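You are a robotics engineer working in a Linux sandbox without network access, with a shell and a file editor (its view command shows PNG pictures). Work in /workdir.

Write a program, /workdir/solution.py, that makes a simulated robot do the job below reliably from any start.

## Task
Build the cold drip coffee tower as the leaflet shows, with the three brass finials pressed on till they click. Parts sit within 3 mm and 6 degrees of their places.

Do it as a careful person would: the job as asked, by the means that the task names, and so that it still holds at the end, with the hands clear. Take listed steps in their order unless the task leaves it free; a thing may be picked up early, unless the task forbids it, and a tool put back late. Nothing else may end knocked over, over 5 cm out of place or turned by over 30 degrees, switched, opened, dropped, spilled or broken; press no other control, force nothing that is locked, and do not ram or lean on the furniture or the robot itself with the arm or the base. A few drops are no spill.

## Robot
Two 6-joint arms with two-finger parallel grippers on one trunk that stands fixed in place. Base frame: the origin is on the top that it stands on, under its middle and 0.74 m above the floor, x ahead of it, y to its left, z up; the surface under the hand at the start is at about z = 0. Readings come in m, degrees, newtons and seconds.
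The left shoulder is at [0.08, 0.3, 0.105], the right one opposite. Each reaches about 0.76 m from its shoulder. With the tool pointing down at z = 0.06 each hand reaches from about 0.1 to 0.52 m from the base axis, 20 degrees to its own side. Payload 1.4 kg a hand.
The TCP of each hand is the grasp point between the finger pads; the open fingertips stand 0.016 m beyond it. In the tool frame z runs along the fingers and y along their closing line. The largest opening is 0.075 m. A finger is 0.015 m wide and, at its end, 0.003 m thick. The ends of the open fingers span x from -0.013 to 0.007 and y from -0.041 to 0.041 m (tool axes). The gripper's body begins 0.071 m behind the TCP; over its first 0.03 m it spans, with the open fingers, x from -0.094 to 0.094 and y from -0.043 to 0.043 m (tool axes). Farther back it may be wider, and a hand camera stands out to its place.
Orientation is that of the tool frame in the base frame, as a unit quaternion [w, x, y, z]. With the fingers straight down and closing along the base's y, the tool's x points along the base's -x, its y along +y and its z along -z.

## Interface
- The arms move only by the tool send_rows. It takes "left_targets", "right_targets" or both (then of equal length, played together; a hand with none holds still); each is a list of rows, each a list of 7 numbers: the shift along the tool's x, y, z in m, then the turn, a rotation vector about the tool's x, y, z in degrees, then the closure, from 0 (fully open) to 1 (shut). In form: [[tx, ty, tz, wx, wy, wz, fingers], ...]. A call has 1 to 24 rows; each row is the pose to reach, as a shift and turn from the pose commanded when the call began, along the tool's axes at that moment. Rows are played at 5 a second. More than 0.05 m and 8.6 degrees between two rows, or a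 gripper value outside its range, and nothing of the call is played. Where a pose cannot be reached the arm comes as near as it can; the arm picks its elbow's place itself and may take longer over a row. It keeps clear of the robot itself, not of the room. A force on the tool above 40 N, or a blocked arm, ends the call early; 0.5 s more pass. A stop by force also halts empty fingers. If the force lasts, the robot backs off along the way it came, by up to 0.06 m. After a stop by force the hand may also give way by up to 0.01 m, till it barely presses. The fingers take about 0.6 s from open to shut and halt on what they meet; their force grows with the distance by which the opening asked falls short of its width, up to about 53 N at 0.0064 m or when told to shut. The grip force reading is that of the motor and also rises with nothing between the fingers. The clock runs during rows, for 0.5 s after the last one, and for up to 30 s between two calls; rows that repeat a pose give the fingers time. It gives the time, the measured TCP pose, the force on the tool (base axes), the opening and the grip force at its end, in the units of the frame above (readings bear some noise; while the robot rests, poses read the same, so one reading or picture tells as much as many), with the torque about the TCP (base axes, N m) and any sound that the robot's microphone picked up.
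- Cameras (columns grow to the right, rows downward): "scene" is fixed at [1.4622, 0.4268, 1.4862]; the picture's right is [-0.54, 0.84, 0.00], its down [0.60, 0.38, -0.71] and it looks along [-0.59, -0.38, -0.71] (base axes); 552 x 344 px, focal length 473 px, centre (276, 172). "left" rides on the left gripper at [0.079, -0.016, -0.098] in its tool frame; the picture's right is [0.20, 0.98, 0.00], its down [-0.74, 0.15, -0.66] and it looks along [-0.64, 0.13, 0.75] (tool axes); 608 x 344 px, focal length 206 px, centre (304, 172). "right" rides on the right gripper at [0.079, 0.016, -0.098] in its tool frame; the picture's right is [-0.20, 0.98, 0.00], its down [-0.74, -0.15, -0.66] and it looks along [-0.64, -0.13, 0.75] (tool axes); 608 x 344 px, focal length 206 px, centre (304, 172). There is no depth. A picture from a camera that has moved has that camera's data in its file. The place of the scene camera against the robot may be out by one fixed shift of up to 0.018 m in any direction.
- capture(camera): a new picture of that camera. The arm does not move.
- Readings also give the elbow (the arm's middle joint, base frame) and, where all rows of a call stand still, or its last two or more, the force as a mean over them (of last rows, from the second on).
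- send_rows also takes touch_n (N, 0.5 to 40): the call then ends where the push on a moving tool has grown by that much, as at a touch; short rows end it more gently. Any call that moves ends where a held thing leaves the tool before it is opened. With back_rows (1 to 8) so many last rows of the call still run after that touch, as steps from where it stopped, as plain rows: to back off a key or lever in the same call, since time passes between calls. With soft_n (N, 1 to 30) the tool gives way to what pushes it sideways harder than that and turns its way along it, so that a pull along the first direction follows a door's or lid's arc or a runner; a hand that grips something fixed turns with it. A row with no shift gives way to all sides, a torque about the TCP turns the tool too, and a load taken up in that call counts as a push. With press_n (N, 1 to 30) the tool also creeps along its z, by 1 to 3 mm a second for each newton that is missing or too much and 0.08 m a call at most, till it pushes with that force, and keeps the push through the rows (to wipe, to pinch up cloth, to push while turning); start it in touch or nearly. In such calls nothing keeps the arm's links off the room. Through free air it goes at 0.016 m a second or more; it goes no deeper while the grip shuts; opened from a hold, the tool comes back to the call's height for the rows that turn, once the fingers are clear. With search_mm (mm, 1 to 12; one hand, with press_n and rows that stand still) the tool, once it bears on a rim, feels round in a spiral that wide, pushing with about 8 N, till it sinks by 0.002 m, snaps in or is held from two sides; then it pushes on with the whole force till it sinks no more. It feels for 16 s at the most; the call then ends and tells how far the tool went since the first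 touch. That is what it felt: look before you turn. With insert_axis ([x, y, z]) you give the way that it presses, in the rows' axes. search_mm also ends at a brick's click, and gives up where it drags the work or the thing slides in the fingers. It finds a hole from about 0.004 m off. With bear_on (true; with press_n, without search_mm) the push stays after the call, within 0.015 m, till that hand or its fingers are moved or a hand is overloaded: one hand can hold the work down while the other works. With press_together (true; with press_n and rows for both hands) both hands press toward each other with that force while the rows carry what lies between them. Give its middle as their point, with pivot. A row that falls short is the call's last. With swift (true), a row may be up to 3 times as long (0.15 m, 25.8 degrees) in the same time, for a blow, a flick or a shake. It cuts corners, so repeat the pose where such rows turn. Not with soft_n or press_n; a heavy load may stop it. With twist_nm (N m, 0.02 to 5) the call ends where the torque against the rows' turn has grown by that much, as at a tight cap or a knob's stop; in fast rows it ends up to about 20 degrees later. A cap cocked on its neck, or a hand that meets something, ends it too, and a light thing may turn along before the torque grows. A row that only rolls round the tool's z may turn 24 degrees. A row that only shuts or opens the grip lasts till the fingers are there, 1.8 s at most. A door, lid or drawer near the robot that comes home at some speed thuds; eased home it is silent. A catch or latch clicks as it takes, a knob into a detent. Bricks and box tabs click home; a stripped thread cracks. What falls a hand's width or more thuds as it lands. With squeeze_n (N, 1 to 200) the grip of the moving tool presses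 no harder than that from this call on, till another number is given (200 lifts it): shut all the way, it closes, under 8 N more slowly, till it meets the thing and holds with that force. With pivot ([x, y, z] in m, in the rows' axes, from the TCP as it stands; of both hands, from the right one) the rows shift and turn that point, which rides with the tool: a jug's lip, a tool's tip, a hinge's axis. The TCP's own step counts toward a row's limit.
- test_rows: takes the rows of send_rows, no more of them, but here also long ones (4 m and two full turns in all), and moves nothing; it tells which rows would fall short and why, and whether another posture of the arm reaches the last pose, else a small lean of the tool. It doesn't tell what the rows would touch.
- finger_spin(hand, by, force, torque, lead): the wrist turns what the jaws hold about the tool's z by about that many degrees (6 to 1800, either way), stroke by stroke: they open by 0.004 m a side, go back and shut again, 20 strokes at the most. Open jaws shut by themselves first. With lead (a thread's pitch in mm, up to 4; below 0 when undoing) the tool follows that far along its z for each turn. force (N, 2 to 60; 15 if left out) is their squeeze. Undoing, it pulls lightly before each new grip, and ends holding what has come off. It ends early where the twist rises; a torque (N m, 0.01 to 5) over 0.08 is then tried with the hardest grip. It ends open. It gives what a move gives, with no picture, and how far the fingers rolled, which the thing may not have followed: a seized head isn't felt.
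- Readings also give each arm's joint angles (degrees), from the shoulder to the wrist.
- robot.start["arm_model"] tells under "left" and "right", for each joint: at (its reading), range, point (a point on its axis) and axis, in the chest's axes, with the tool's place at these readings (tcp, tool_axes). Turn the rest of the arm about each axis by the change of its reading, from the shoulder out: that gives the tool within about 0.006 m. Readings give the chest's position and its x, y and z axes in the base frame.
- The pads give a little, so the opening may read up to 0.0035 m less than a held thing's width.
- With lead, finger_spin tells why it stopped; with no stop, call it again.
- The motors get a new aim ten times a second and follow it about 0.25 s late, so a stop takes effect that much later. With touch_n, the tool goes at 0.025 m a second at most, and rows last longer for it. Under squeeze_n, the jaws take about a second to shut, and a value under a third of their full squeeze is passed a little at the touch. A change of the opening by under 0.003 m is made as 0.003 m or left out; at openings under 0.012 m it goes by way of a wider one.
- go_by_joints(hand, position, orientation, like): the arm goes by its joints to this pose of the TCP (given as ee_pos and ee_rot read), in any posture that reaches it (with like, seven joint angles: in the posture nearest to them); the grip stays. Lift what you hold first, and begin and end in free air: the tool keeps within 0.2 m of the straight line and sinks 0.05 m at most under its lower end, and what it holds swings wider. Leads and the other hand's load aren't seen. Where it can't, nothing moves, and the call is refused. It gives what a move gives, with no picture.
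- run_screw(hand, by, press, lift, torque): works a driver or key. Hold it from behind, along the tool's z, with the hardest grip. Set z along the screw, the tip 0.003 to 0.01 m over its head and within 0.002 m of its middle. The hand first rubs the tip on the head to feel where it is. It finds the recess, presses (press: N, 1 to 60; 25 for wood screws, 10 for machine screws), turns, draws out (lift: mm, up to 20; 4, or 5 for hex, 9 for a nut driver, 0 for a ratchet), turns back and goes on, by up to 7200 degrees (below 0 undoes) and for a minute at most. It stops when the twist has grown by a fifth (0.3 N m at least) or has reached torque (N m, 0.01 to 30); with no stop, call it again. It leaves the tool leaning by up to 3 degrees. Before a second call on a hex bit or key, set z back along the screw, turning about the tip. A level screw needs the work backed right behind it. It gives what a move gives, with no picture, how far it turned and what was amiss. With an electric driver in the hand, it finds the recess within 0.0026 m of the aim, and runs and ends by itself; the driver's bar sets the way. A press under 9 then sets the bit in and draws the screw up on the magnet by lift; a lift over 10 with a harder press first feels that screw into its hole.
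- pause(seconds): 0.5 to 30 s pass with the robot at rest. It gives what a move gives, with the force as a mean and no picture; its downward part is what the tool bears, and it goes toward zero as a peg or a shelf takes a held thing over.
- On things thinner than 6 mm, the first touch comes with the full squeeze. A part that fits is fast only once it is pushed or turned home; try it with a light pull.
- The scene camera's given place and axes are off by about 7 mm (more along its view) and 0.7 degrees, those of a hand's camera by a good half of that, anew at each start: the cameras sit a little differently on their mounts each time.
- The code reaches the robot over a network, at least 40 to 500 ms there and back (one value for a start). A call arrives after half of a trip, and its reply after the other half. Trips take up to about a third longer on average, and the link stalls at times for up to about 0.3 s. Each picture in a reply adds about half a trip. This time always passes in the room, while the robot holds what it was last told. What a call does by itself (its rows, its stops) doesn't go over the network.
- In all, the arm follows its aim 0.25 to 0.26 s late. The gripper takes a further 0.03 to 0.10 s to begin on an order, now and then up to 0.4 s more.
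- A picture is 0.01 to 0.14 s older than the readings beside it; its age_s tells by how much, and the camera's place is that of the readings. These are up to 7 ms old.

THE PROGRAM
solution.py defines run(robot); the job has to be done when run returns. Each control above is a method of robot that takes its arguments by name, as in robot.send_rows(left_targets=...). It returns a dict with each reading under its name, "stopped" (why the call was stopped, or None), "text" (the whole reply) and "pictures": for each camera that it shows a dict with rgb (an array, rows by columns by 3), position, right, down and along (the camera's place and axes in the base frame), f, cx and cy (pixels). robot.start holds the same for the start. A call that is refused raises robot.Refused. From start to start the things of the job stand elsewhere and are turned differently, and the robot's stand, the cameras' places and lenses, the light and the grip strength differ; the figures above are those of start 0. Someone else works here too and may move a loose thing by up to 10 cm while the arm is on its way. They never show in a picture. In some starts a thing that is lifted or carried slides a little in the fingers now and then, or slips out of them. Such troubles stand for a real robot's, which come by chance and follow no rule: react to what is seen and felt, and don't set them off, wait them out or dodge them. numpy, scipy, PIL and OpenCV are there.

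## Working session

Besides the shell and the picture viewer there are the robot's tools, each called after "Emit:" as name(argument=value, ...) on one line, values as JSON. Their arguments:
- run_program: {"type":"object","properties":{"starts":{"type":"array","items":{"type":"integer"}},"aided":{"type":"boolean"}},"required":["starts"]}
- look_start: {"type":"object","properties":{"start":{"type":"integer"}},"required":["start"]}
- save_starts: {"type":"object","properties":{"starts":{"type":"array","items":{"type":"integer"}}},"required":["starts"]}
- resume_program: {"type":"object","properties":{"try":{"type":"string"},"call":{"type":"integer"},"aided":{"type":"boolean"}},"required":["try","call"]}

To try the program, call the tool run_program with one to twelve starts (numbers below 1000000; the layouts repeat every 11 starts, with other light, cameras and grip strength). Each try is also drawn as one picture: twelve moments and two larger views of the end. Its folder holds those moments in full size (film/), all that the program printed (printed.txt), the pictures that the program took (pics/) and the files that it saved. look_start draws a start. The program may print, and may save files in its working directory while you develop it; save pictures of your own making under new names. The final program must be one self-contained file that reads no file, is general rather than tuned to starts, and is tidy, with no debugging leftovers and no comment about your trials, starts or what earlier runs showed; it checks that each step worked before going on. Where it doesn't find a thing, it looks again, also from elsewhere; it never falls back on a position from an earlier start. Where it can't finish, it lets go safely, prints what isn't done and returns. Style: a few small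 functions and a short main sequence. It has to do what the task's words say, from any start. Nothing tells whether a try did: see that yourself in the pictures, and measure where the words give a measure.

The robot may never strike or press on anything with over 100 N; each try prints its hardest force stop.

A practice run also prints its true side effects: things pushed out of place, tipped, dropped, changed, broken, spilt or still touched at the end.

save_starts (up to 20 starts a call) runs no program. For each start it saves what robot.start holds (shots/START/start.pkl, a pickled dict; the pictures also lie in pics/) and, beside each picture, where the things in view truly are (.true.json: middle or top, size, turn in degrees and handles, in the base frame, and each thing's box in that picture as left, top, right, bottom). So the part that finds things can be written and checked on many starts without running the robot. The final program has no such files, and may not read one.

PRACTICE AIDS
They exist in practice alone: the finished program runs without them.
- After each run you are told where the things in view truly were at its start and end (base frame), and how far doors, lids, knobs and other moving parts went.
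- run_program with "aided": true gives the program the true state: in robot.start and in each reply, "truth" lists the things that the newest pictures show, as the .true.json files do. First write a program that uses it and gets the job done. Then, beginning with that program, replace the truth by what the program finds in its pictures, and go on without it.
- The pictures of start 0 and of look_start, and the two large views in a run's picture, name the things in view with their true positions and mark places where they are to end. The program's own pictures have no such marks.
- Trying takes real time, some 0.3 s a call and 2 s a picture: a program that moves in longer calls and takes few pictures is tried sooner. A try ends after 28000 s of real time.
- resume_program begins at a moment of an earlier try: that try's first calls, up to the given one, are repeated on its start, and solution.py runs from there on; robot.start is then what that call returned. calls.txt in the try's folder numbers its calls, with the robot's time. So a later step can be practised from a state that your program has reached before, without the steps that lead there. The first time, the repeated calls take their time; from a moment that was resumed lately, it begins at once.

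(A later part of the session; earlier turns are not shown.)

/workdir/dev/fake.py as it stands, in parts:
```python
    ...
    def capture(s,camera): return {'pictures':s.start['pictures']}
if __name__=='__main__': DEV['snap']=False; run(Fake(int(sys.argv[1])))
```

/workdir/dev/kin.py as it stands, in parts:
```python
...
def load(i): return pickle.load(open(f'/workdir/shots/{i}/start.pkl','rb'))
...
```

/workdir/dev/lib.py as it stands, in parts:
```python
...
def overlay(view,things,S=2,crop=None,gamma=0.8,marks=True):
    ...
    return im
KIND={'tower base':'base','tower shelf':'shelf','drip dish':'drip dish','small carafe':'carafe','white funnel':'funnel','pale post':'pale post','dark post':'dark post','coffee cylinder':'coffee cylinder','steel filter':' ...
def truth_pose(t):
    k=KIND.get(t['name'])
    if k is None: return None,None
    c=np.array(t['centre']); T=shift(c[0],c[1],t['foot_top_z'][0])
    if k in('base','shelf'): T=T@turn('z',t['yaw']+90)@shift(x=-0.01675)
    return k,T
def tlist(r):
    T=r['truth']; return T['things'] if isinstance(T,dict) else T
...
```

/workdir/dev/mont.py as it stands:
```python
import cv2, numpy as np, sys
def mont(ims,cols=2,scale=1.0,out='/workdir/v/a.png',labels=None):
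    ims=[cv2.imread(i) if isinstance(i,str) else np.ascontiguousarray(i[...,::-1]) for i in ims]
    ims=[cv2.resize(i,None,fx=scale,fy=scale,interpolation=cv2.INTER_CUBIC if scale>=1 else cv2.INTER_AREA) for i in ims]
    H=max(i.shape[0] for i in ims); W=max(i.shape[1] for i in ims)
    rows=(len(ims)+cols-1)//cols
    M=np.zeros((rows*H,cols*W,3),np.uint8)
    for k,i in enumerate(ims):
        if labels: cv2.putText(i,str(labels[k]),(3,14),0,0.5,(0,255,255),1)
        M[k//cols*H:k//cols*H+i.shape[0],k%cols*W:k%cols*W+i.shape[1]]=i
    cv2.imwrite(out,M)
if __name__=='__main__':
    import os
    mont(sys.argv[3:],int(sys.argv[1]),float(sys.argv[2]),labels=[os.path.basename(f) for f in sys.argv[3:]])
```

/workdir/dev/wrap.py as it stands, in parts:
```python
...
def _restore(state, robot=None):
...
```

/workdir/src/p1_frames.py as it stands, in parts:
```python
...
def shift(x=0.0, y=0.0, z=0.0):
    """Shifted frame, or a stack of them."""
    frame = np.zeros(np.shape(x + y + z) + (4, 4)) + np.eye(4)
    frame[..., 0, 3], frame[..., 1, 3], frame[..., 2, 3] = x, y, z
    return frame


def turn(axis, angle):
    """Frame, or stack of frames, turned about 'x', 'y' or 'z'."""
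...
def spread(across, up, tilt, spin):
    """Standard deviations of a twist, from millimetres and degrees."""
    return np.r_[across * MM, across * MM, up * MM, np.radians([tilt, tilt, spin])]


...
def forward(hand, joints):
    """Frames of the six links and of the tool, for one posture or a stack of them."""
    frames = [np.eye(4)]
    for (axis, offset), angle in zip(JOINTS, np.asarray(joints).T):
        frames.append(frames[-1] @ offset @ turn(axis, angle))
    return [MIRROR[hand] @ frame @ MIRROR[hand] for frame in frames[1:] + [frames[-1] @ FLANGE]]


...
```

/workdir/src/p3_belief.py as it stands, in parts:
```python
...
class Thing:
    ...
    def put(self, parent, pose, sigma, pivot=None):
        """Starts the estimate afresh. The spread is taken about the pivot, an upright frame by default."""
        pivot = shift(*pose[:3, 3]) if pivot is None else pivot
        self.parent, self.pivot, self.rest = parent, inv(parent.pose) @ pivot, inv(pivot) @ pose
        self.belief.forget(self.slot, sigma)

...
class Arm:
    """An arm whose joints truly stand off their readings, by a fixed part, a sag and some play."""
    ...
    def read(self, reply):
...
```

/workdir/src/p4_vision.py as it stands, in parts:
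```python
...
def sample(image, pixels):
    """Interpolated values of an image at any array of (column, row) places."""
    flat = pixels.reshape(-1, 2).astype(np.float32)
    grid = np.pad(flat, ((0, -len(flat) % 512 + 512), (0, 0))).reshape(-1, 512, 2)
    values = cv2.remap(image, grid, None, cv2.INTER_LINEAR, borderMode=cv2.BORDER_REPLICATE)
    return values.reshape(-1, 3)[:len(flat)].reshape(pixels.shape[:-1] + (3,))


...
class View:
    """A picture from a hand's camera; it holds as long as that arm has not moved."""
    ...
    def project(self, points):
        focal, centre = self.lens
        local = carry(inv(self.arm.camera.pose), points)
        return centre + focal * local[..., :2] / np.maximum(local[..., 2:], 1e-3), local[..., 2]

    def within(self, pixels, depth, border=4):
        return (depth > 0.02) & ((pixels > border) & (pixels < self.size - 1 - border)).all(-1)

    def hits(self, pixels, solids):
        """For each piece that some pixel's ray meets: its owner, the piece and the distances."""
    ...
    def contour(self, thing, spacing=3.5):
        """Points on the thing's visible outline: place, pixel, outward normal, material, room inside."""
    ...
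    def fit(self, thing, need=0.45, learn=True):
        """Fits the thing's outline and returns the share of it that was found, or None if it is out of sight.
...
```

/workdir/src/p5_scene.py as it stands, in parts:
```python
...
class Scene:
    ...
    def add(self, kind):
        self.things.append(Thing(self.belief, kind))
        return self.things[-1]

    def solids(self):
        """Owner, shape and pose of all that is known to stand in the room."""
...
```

View /workdir/v/a.png

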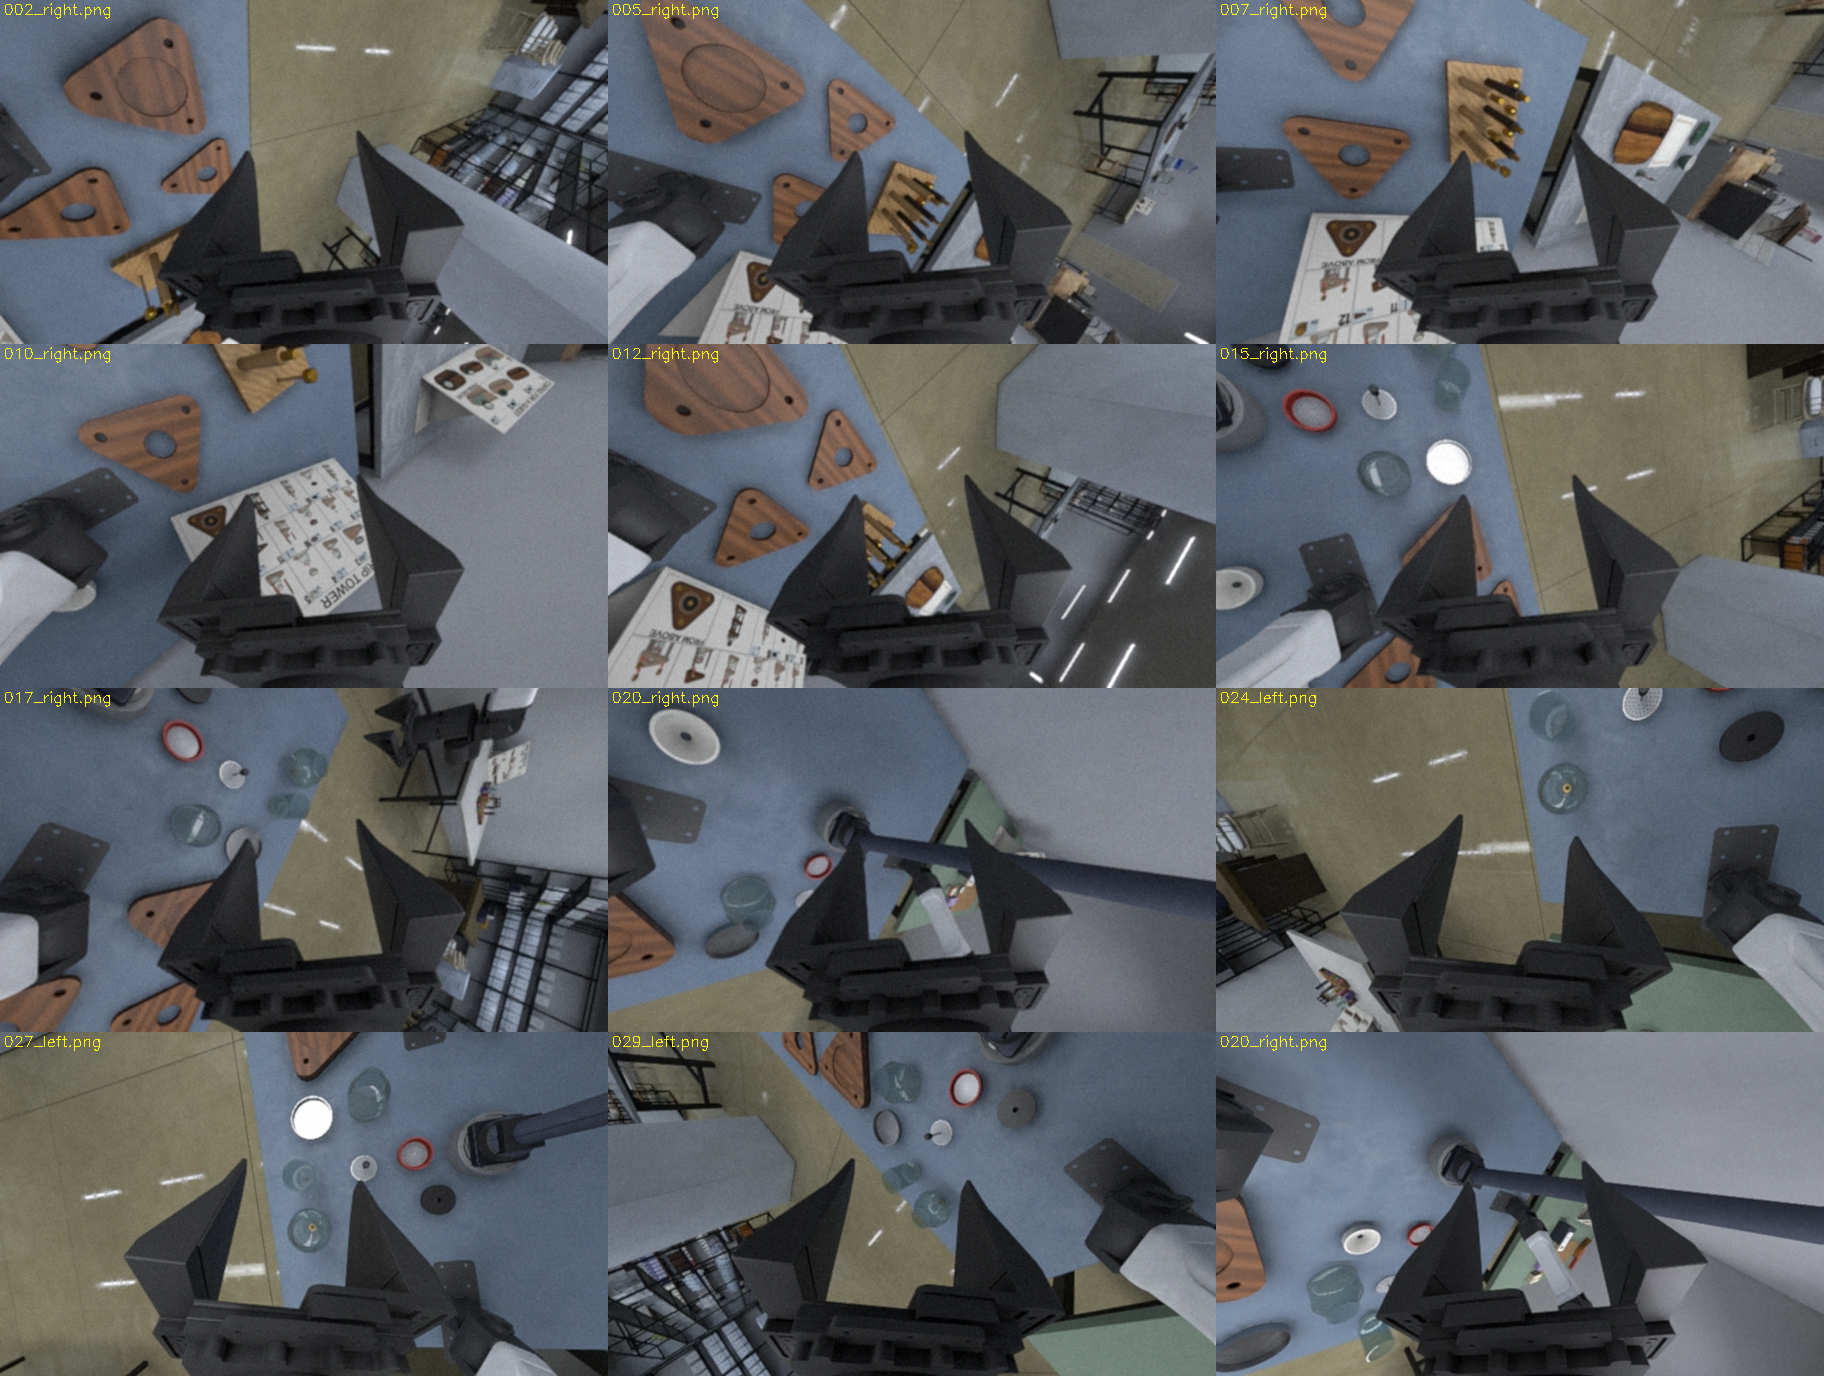

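```bash
cd /workdir && cat > dev/t6.py <<'E'
from lib import *
L=pickle.load(open('runs/009_start1/log.pkl','rb'))
for i in(13,15,17):
    r=L[i][2]; q=np.array(r['right_joint angles'])[[0,1,3,4,5,6]]; T=forward('right',q)[6]@Arm.MOUNT
    print(i,L[i][0],r['time_s'],len(L[i][1].get('right_targets',[])),q,T[:3,3],L[i+1][2]['pictures'].get('right',{}).get('position'))
print(np.array(L[15][1]['right_targets'])[-5:])
print(L[16][2]['pictures']['right'])
E
python3 dev/t6.py; cat runs/009_start1/pics/020_right.json | head -c 600
```

```text
13 send_rows 25.3 9 [ 28.5 -31.2  94.8  81.3  63.7  73.8] [ 0.0872 -0.1257  0.4163] [ 0.0894 -0.1253  0.4171]
15 send_rows 30.1 19 [ 98.9 -33.6  90.8  77.8  67.6  50.7] [-0.0727 -0.2503  0.393 ] [-0.0709 -0.2493  0.3938]
17 send_rows 35.9 24 [-19.9 -24.4  64.   77.8  89.7   0. ] [ 0.1508 -0.3155  0.3977] None
[[  0.1637  -0.1105  -0.0669  -1.6286  39.6513 -66.9254   0.    ]
 [  0.1671  -0.1179  -0.0731  -2.2181  41.8617 -70.058    0.    ]
 [  0.1692  -0.1233  -0.0777  -2.6796  43.4852 -72.3178   0.    ]
 [  0.1706  -0.1273  -0.0812  -3.044   44.7118 -74.002    0.    ]
 [  0.1711  -0.1287  -0.0824  -3.169   45.1224 -74.5613   0.    ]]
{'position': array([-0.0709, -0.2493,  0.3938]), 'right': array([-0.5024,  0.4302,  0.75  ]), 'down': array([0.857 , 0.1331, 0.4978]), 'along': array([ 0.1144,  0.8928, -0.4356]), 'f': 206.2, 'cx': 304.0, 'cy': 172.0, 'age_s': 0.018}
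{"position": [-0.0709, -0.2493, 0.3938], "right": [-0.5024, 0.4302, 0.75], "down": [0.857, 0.1331, 0.4978], "along": [0.1144, 0.8928, -0.4356], "f": 206.2, "cx": 304.0, "cy": 172.0, "age_s": 0.018}
```

```bash
cd /workdir && cat >> dev/lib.py <<'E'
exec(open('/workdir/dev/wrap.py').read()); look=_look
class Still:
    def __init__(s,start): s.start=start
def load(run):
    L=pickle.load(open(run+'/log.pkl','rb')); files=[f for f in sorted(glob.glob(run+'/pics/*.png'),key=lambda f:int(os.path.basename(f).split('_')[0])) if not os.path.basename(f).startswith('000')]
    caps=[i for i,l in enumerate(L) if l[0]=='capture']
    assert len(files)>=len(caps),(len(files),len(caps))
    return L,dict(zip(caps,files))
def picture(L,files,i):
    h=L[i][1]['camera']; return dict(L[i][2]['pictures'][h],rgb=cv2.imread(files[i])[...,::-1].copy())
def views(run,scene=None):
    L,files=load(run); sc=scene or Scene(Still(L[0][2]))
    for h,a in sc.arms.items(): View(sc,a,L[0][2]['pictures'][h]).fit(a.fingers)
    yield sc
    for i,(name,kw,r) in enumerate(L):
        if i and 'right_ee_pos' in r:
            for a in sc.arms.values(): a.read(r)
        if name=='capture': yield View(sc,sc.arms[kw['camera']],picture(L,files,i))
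def all_truth(run):
    L=pickle.load(open(run+'/log.pkl','rb')); T={}
    for _,_,r in L:
        if r.get('truth'):
            for t in tlist(r): T.setdefault((t['name'],tuple(t['centre'])),t)
    return list(T.values())
_runs={}
def snap(run,i):
    if run not in _runs: _runs[run]=load(run)
    L,files=_runs[run]; h=L[i][1]['camera']; sc=_restore(pickle.load(open(f'{run}/snap/{i:03d}_{h}.pkl','rb')))
    return View(sc,sc.arms[h],picture(L,files,i))
E
cat > dev/t7.py <<'E'
from lib import *
import collections
for s in range(11):
    T=all_truth(f'runs/009_start{s}'); print(s,len(T),[(t['name'],t['centre'],t['yaw'],t['tilt'],t['size']) for t in T if t['name'] not in KIND or t['name'] in('brass finial','drip needle','globe lid')])
E
python3 dev/t7.py | cut -c1-520
```

```text
0 16 []
1 16 []
2 18 [('globe lid', [0.191, 0.121, 0.009], 116.0, 0, [0.054, 0.054, 0.017]), ('drip needle', [0.096, -0.703, 0.065], 105.0, 2, [0.02, 0.02, 0.122])]
3 18 [('globe lid', [0.144, 0.107, 0.009], 63.0, 0, [0.054, 0.054, 0.017]), ('drip needle', [0.208, -0.655, 0.065], 86.0, 2, [0.02, 0.02, 0.122])]
4 17 [('globe lid', [0.255, 0.147, 0.009], 73.0, 0, [0.054, 0.054, 0.017])]
5 17 [('globe lid', [0.105, 0.079, 0.009], 90.0, 0, [0.054, 0.054, 0.017])]
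6 16 []
7 17 [('globe lid', [0.211, 0.167, 0.009], 93.0, 0, [0.054, 0.054, 0.017])]
8 17 [('globe lid', [0.158, 0.077, 0.009], 94.0, 0, [0.054, 0.054, 0.017])]
9 16 []
10 16 []
```

```bash
cd /workdir && cat > dev/t8.py <<'E'
from lib import *
def truth_scene(run):
    g=views(run); sc=next(g); T=all_truth(run)
    for t in T:
        k,P=truth_pose(t); sc.add(k).put(sc.belief,P,spread(0.4,0,0,0.4 if k in('base','shelf') else 0))
    pale=[t for t in T if t['name']=='pale post']; dark=[t for t in T if t['name']=='dark post']
    R=shift(*np.mean([t['centre'][:2] for t in dark],0),0)@turn('z',pale[0]['yaw']-90)
    sc.rack=sc.add('rack'); sc.rack.put(sc.belief,R@shift(x=-0.024),spread(3,0,0,0.5)); sc.R=R
    for x in(-0.05,0,0.05): sc.add('finial').put(sc.belief,R@shift(x,-0.05,0.022),spread(2,0,0,0))
    if not any(t.kind=='needle' for t in sc.things): sc.add('needle').put(sc.belief,R@shift(-0.098,0,0.004),spread(0.5,0,2,0))
    return sc,g
if __name__=='__main__':
    data=collections.defaultdict(list); crops=collections.defaultdict(list)
    for s in range(11):
        sc,g=truth_scene(f'runs/009_start{s}')
        for v in g:
            res={}
            for t in sorted(sc.things,key=lambda t:t.kind not in('base','shelf')):
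                if t.kind in('base','shelf','spreader','funnel','lid','rack'): res[t.kind]=v.fit(t)
            px=np.mgrid[4:604:2,4:340:2].reshape(2,-1).T.astype(float); best=np.full(len(px),np.inf); lab=np.full(len(px),-1); names=[]
            for owner,piece,d in v.hits(px,sc.solids()):
                k=d<best; best[k]=d[k]; names.append((getattr(owner,'kind',None),piece.material)); lab[k]=len(names)-1
            lab=lab.reshape(300,168).astype(np.float32); ok=(cv2.erode(lab,np.ones((3,3)))==cv2.dilate(lab,np.ones((3,3)))).ravel(); lab=lab.ravel().astype(int)
            col=sample(v.colour,px)
            for i,nm in enumerate(names):
                if nm[0] and (ok&(lab==i)).any(): data[nm].append(col[ok&(lab==i)][::3])
            g2=np.mgrid[0.15:0.35:0.01,-0.6:0.2:0.01,0:1].reshape(3,-1).T; p,d=v.project(g2); p=p[v.within(p,d)]
            if len(p):
                free=np.all([np.isinf(d) for _,_,d in v.hits(p,sc.solids())],0); data[('table','table')].append(sample(v.colour,p[free]))
            for t in sc.things:
                c=v.contour(t)
                if len(c[0])>25 and s in(0,3,7) and t.kind in('rack','drip dish','carafe','globe','coffee cylinder','filter'):
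                    m=(c[1].min(0)+c[1].max(0))/2; r=65 if t.kind=='rack' else 40
                    if min(m)>r and m[0]<608-r: crops[t.kind].append(cv2.resize(overlay(v,[t]+([x for x in sc.things if x.kind in('finial','needle','pale post','dark post')] if t.kind=='rack' else []),4,(m[0]-r,m[1]-r,m[0]+r,m[1]+r)),(300,300),interpolation=cv2.INTER_AREA))
    for k in sorted(data):
        d=np.concatenate(data[k]); print(k,len(d),*[np.percentile(d[:,j],[5,25,50,75,95]).round(2) for j in range(3)])
    mont([i for k in crops for i in crops[k][::2][:5]],6,1)
E
python3 dev/t8.py
```

```text
('base', 'walnut') 36076 [0.32 0.35 0.37 0.4  0.44] [-0.38 -0.33 -0.3  -0.27 -0.24] [-0.59 -0.31 -0.23 -0.14 -0.04]
('carafe', 'glass') 4844 [-0.07 -0.05 -0.04 -0.01  0.05] [-0.1  -0.08 -0.06 -0.05 -0.01] [-0.4  -0.25 -0.16 -0.06  0.22]
('coffee cylinder', 'glass') 4031 [-0.09 -0.07 -0.05 -0.02  0.07] [-0.28 -0.08 -0.06 -0.03  0.  ] [-0.34 -0.23 -0.13 -0.04  0.13]
('dark post', 'brass') 82 [0.21 0.33 0.38 0.42 0.49] [-1.33 -1.18 -0.97 -0.81 -0.52] [-1.24 -1.08 -0.91 -0.46  0.22]
('dark post', 'ebony') 718 [0.24 0.3  0.33 0.36 0.41] [-0.52 -0.4  -0.34 -0.26 -0.17] [-1.68 -1.51 -1.4  -1.31 -1.11]
('drip dish', 'steel') 4021 [0.03 0.09 0.11 0.12 0.13] [-0.13 -0.1  -0.08 -0.06 -0.01] [-0.59 -0.24  0.06  0.39  0.71]
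('filter', 'black') 75 [0.01 0.04 0.08 0.11 0.12] [-0.1  -0.09 -0.06 -0.02  0.01] [-1.19 -0.81 -0.37 -0.11  0.17]
('filter', 'steel') 1043 [0.07 0.1  0.1  0.11 0.12] [-0.11 -0.1  -0.09 -0.08 -0.04] [0.1  0.21 0.32 0.48 0.64]
('fingers', 'hand') 89527 [0.06 0.09 0.1  0.11 0.13] [-0.14 -0.11 -0.1  -0.08 -0.05] [-1.27 -1.08 -0.94 -0.82 -0.67]
('finial', 'brass') 68 [0.22 0.35 0.48 0.54 0.57] [-1.62 -1.44 -1.26 -1.02 -0.57] [-1.2  -1.   -0.88 -0.57  0.24]
('funnel', 'white') 3392 [0.09 0.12 0.12 0.13 0.14] [-0.16 -0.15 -0.15 -0.14 -0.11] [-0.07  0.17  0.29  0.4   0.53]
('globe', 'glass') 2963 [-0.07 -0.05 -0.03 -0.01  0.07] [-0.23 -0.09 -0.07 -0.05 -0.01] [-0.32 -0.2  -0.1   0.01  0.18]
('lid', 'black') 1240 [0.09 0.11 0.12 0.13 0.13] [-0.11 -0.1  -0.08 -0.07 -0.05] [-0.95 -0.68 -0.51 -0.35 -0.17]
('needle', 'brass') 142 [0.25 0.33 0.35 0.38 0.48] [-1.31 -1.09 -1.02 -0.88 -0.57] [-1.15 -0.77 -0.59 -0.41  0.28]
('pale post', 'brass') 136 [0.18 0.33 0.36 0.41 0.48] [-1.21 -1.09 -1.   -0.87 -0.58] [-1.05 -0.94 -0.77 -0.34  0.48]
('pale post', 'oak') 1534 [0.31 0.33 0.34 0.36 0.39] [-0.57 -0.52 -0.49 -0.47 -0.43] [-0.77 -0.59 -0.5  -0.4  -0.24]
('rack', 'oak') 6095 [0.29 0.3  0.32 0.33 0.35] [-0.51 -0.48 -0.45 -0.42 -0.38] [-0.54 -0.17 -0.07  0.03  0.15]
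('shelf', 'walnut') 32990 [0.04 0.36 0.38 0.41 0.44] [-0.41 -0.36 -0.32 -0.29 -0.02] [-0.56 -0.32 -0.21 -0.12 -0.01]
('spreader', 'red') 3410 [0.11 0.12 0.14 0.37 0.92] [-0.17 -0.11 -0.1  -0.09 -0.07] [-0.81 -0.13  0.07  0.23  0.47]
('table', 'table') 60500 [-0.01 -0.    0.01  0.02  0.06] [-0.04 -0.01 -0.    0.01  0.02] [-0.31 -0.08  0.02  0.1   0.21]
```

View /workdir/v/a.png

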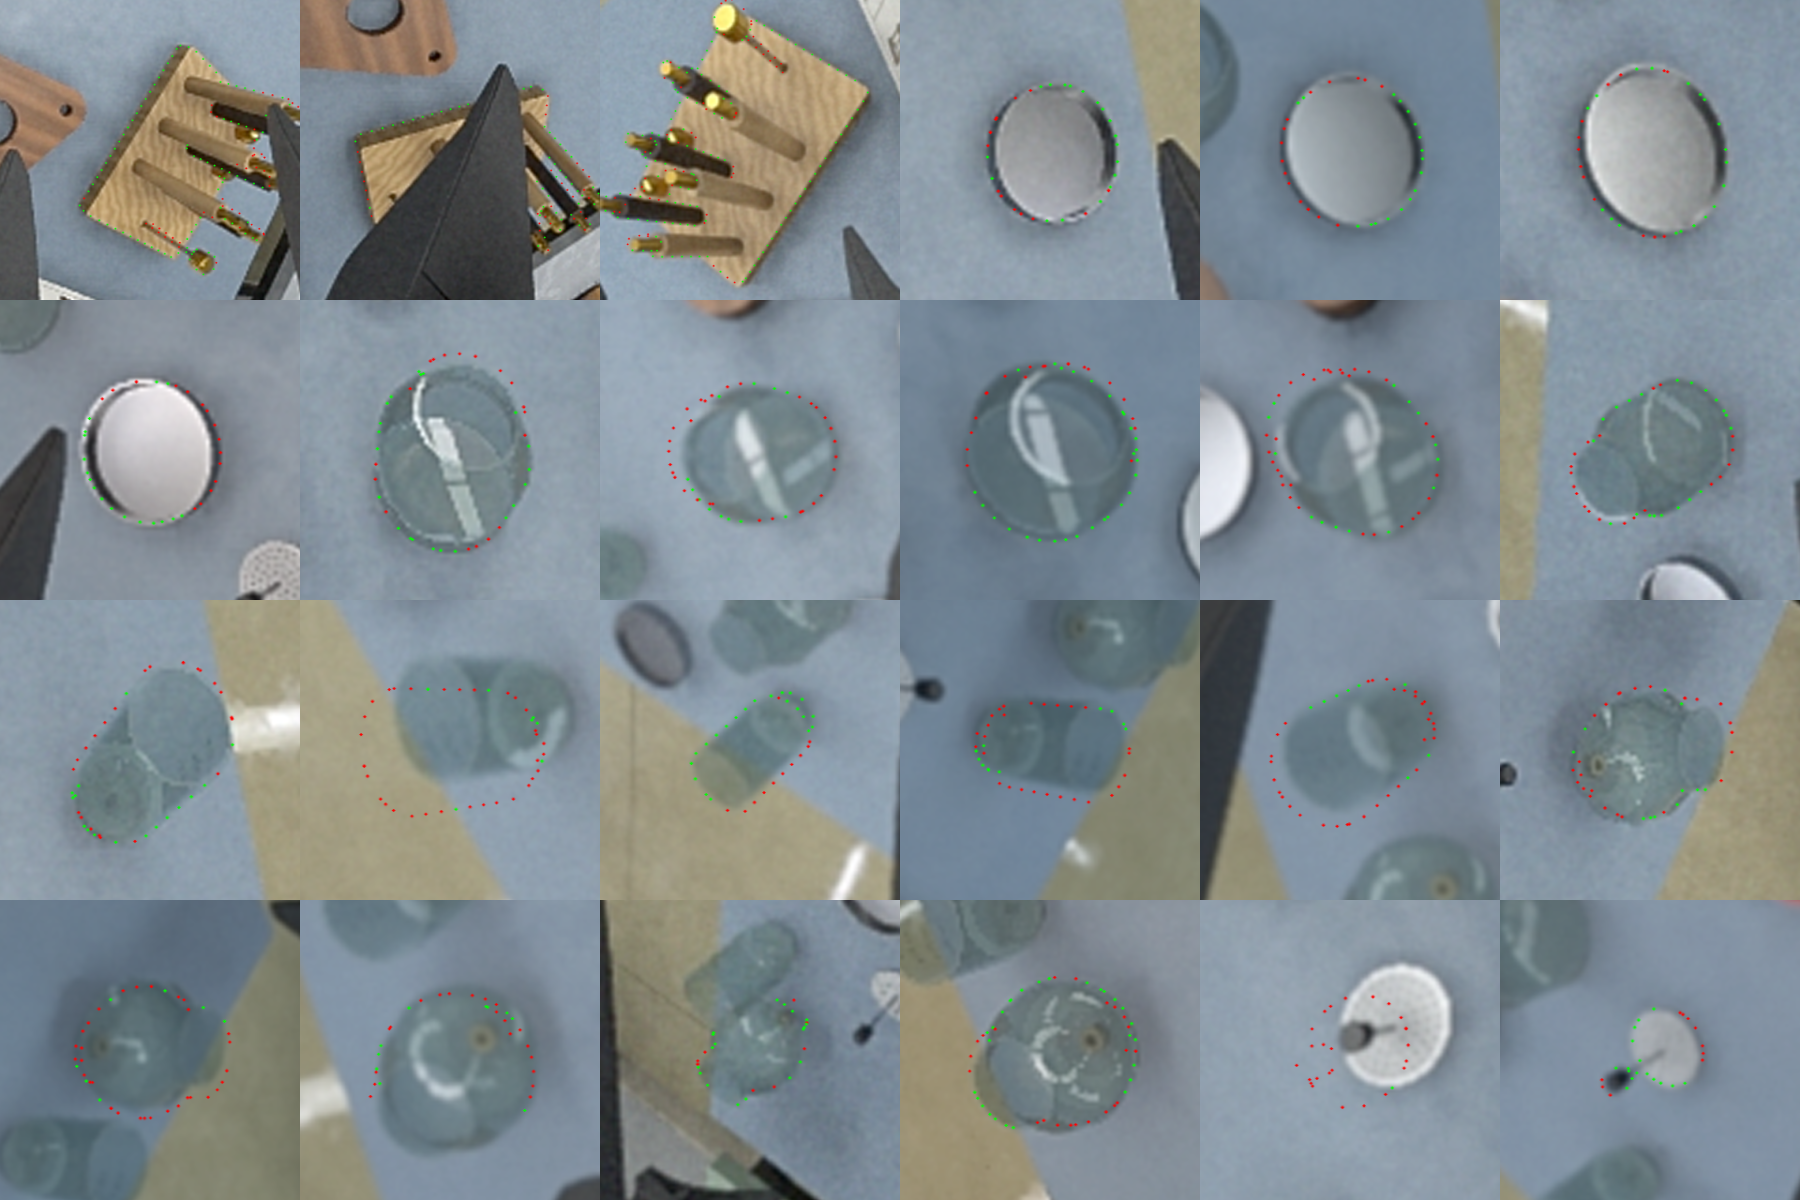

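```bash
cd /workdir && cat > dev/t9.py <<'E'
from lib import *
from t8 import truth_scene
ims=[]
for s in (9,3,5):
    sc,g=truth_scene(f'runs/009_start{s}')
    for n,v in enumerate(g):
        for t in sc.things:
            if t.kind in('base','shelf','rack'): v.fit(t)
        if s==9:
            C=v.arm.camera.pose; f,c=v.lens
            def ray(p): return C[:3,:3]@np.r_[(np.array(p)-c)/f,1]
            for p in {3:[(172,172),(336,114)],4:[(59,223)],2:[(94,213),(286,219)],1:[(130,251),(52,335)]}.get(n,[]):
                d=ray(p); print(n,p,C[:3,3]-d*C[2,3]/d[2])
            if n==3:
                d=ray((305,272)); print([ (C[:3,3]+d*(z-C[2,3])/d[2]).round(3) for z in(0.2,0.22,0.24,0.26,0.28)])
        if n in(2,3): ims.append(v.picture['rgb'])
ims+= [cv2.resize(cv2.imread(f'runs/009_start{s}/pics/000_scene.png')[20:190,120:420,::-1],None,fx=2,fy=2,interpolation=cv2.INTER_CUBIC) for s in(9,3,5)]
mont(ims,3,1)
E
python3 dev/t9.py
```

```text
1 (130, 251) [-0.0322 -0.4149  0.    ]
1 (52, 335) [-0.2221 -0.3782  0.    ]
2 (94, 213) [-0.0292 -0.4115  0.    ]
2 (286, 219) [-0.1307 -0.8377  0.    ]
3 (172, 172) [-0.0273 -0.4183  0.    ]
3 (336, 114) [-0.1269 -0.8417 -0.    ]
[array([-0.296, -0.508,  0.2  ]), array([-0.252, -0.505,  0.22 ]), array([-0.207, -0.502,  0.24 ]), array([-0.162, -0.499,  0.26 ]), array([-0.117, -0.496,  0.28 ])]
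4 (59, 223) [-0.029  -0.4205  0.    ]
```

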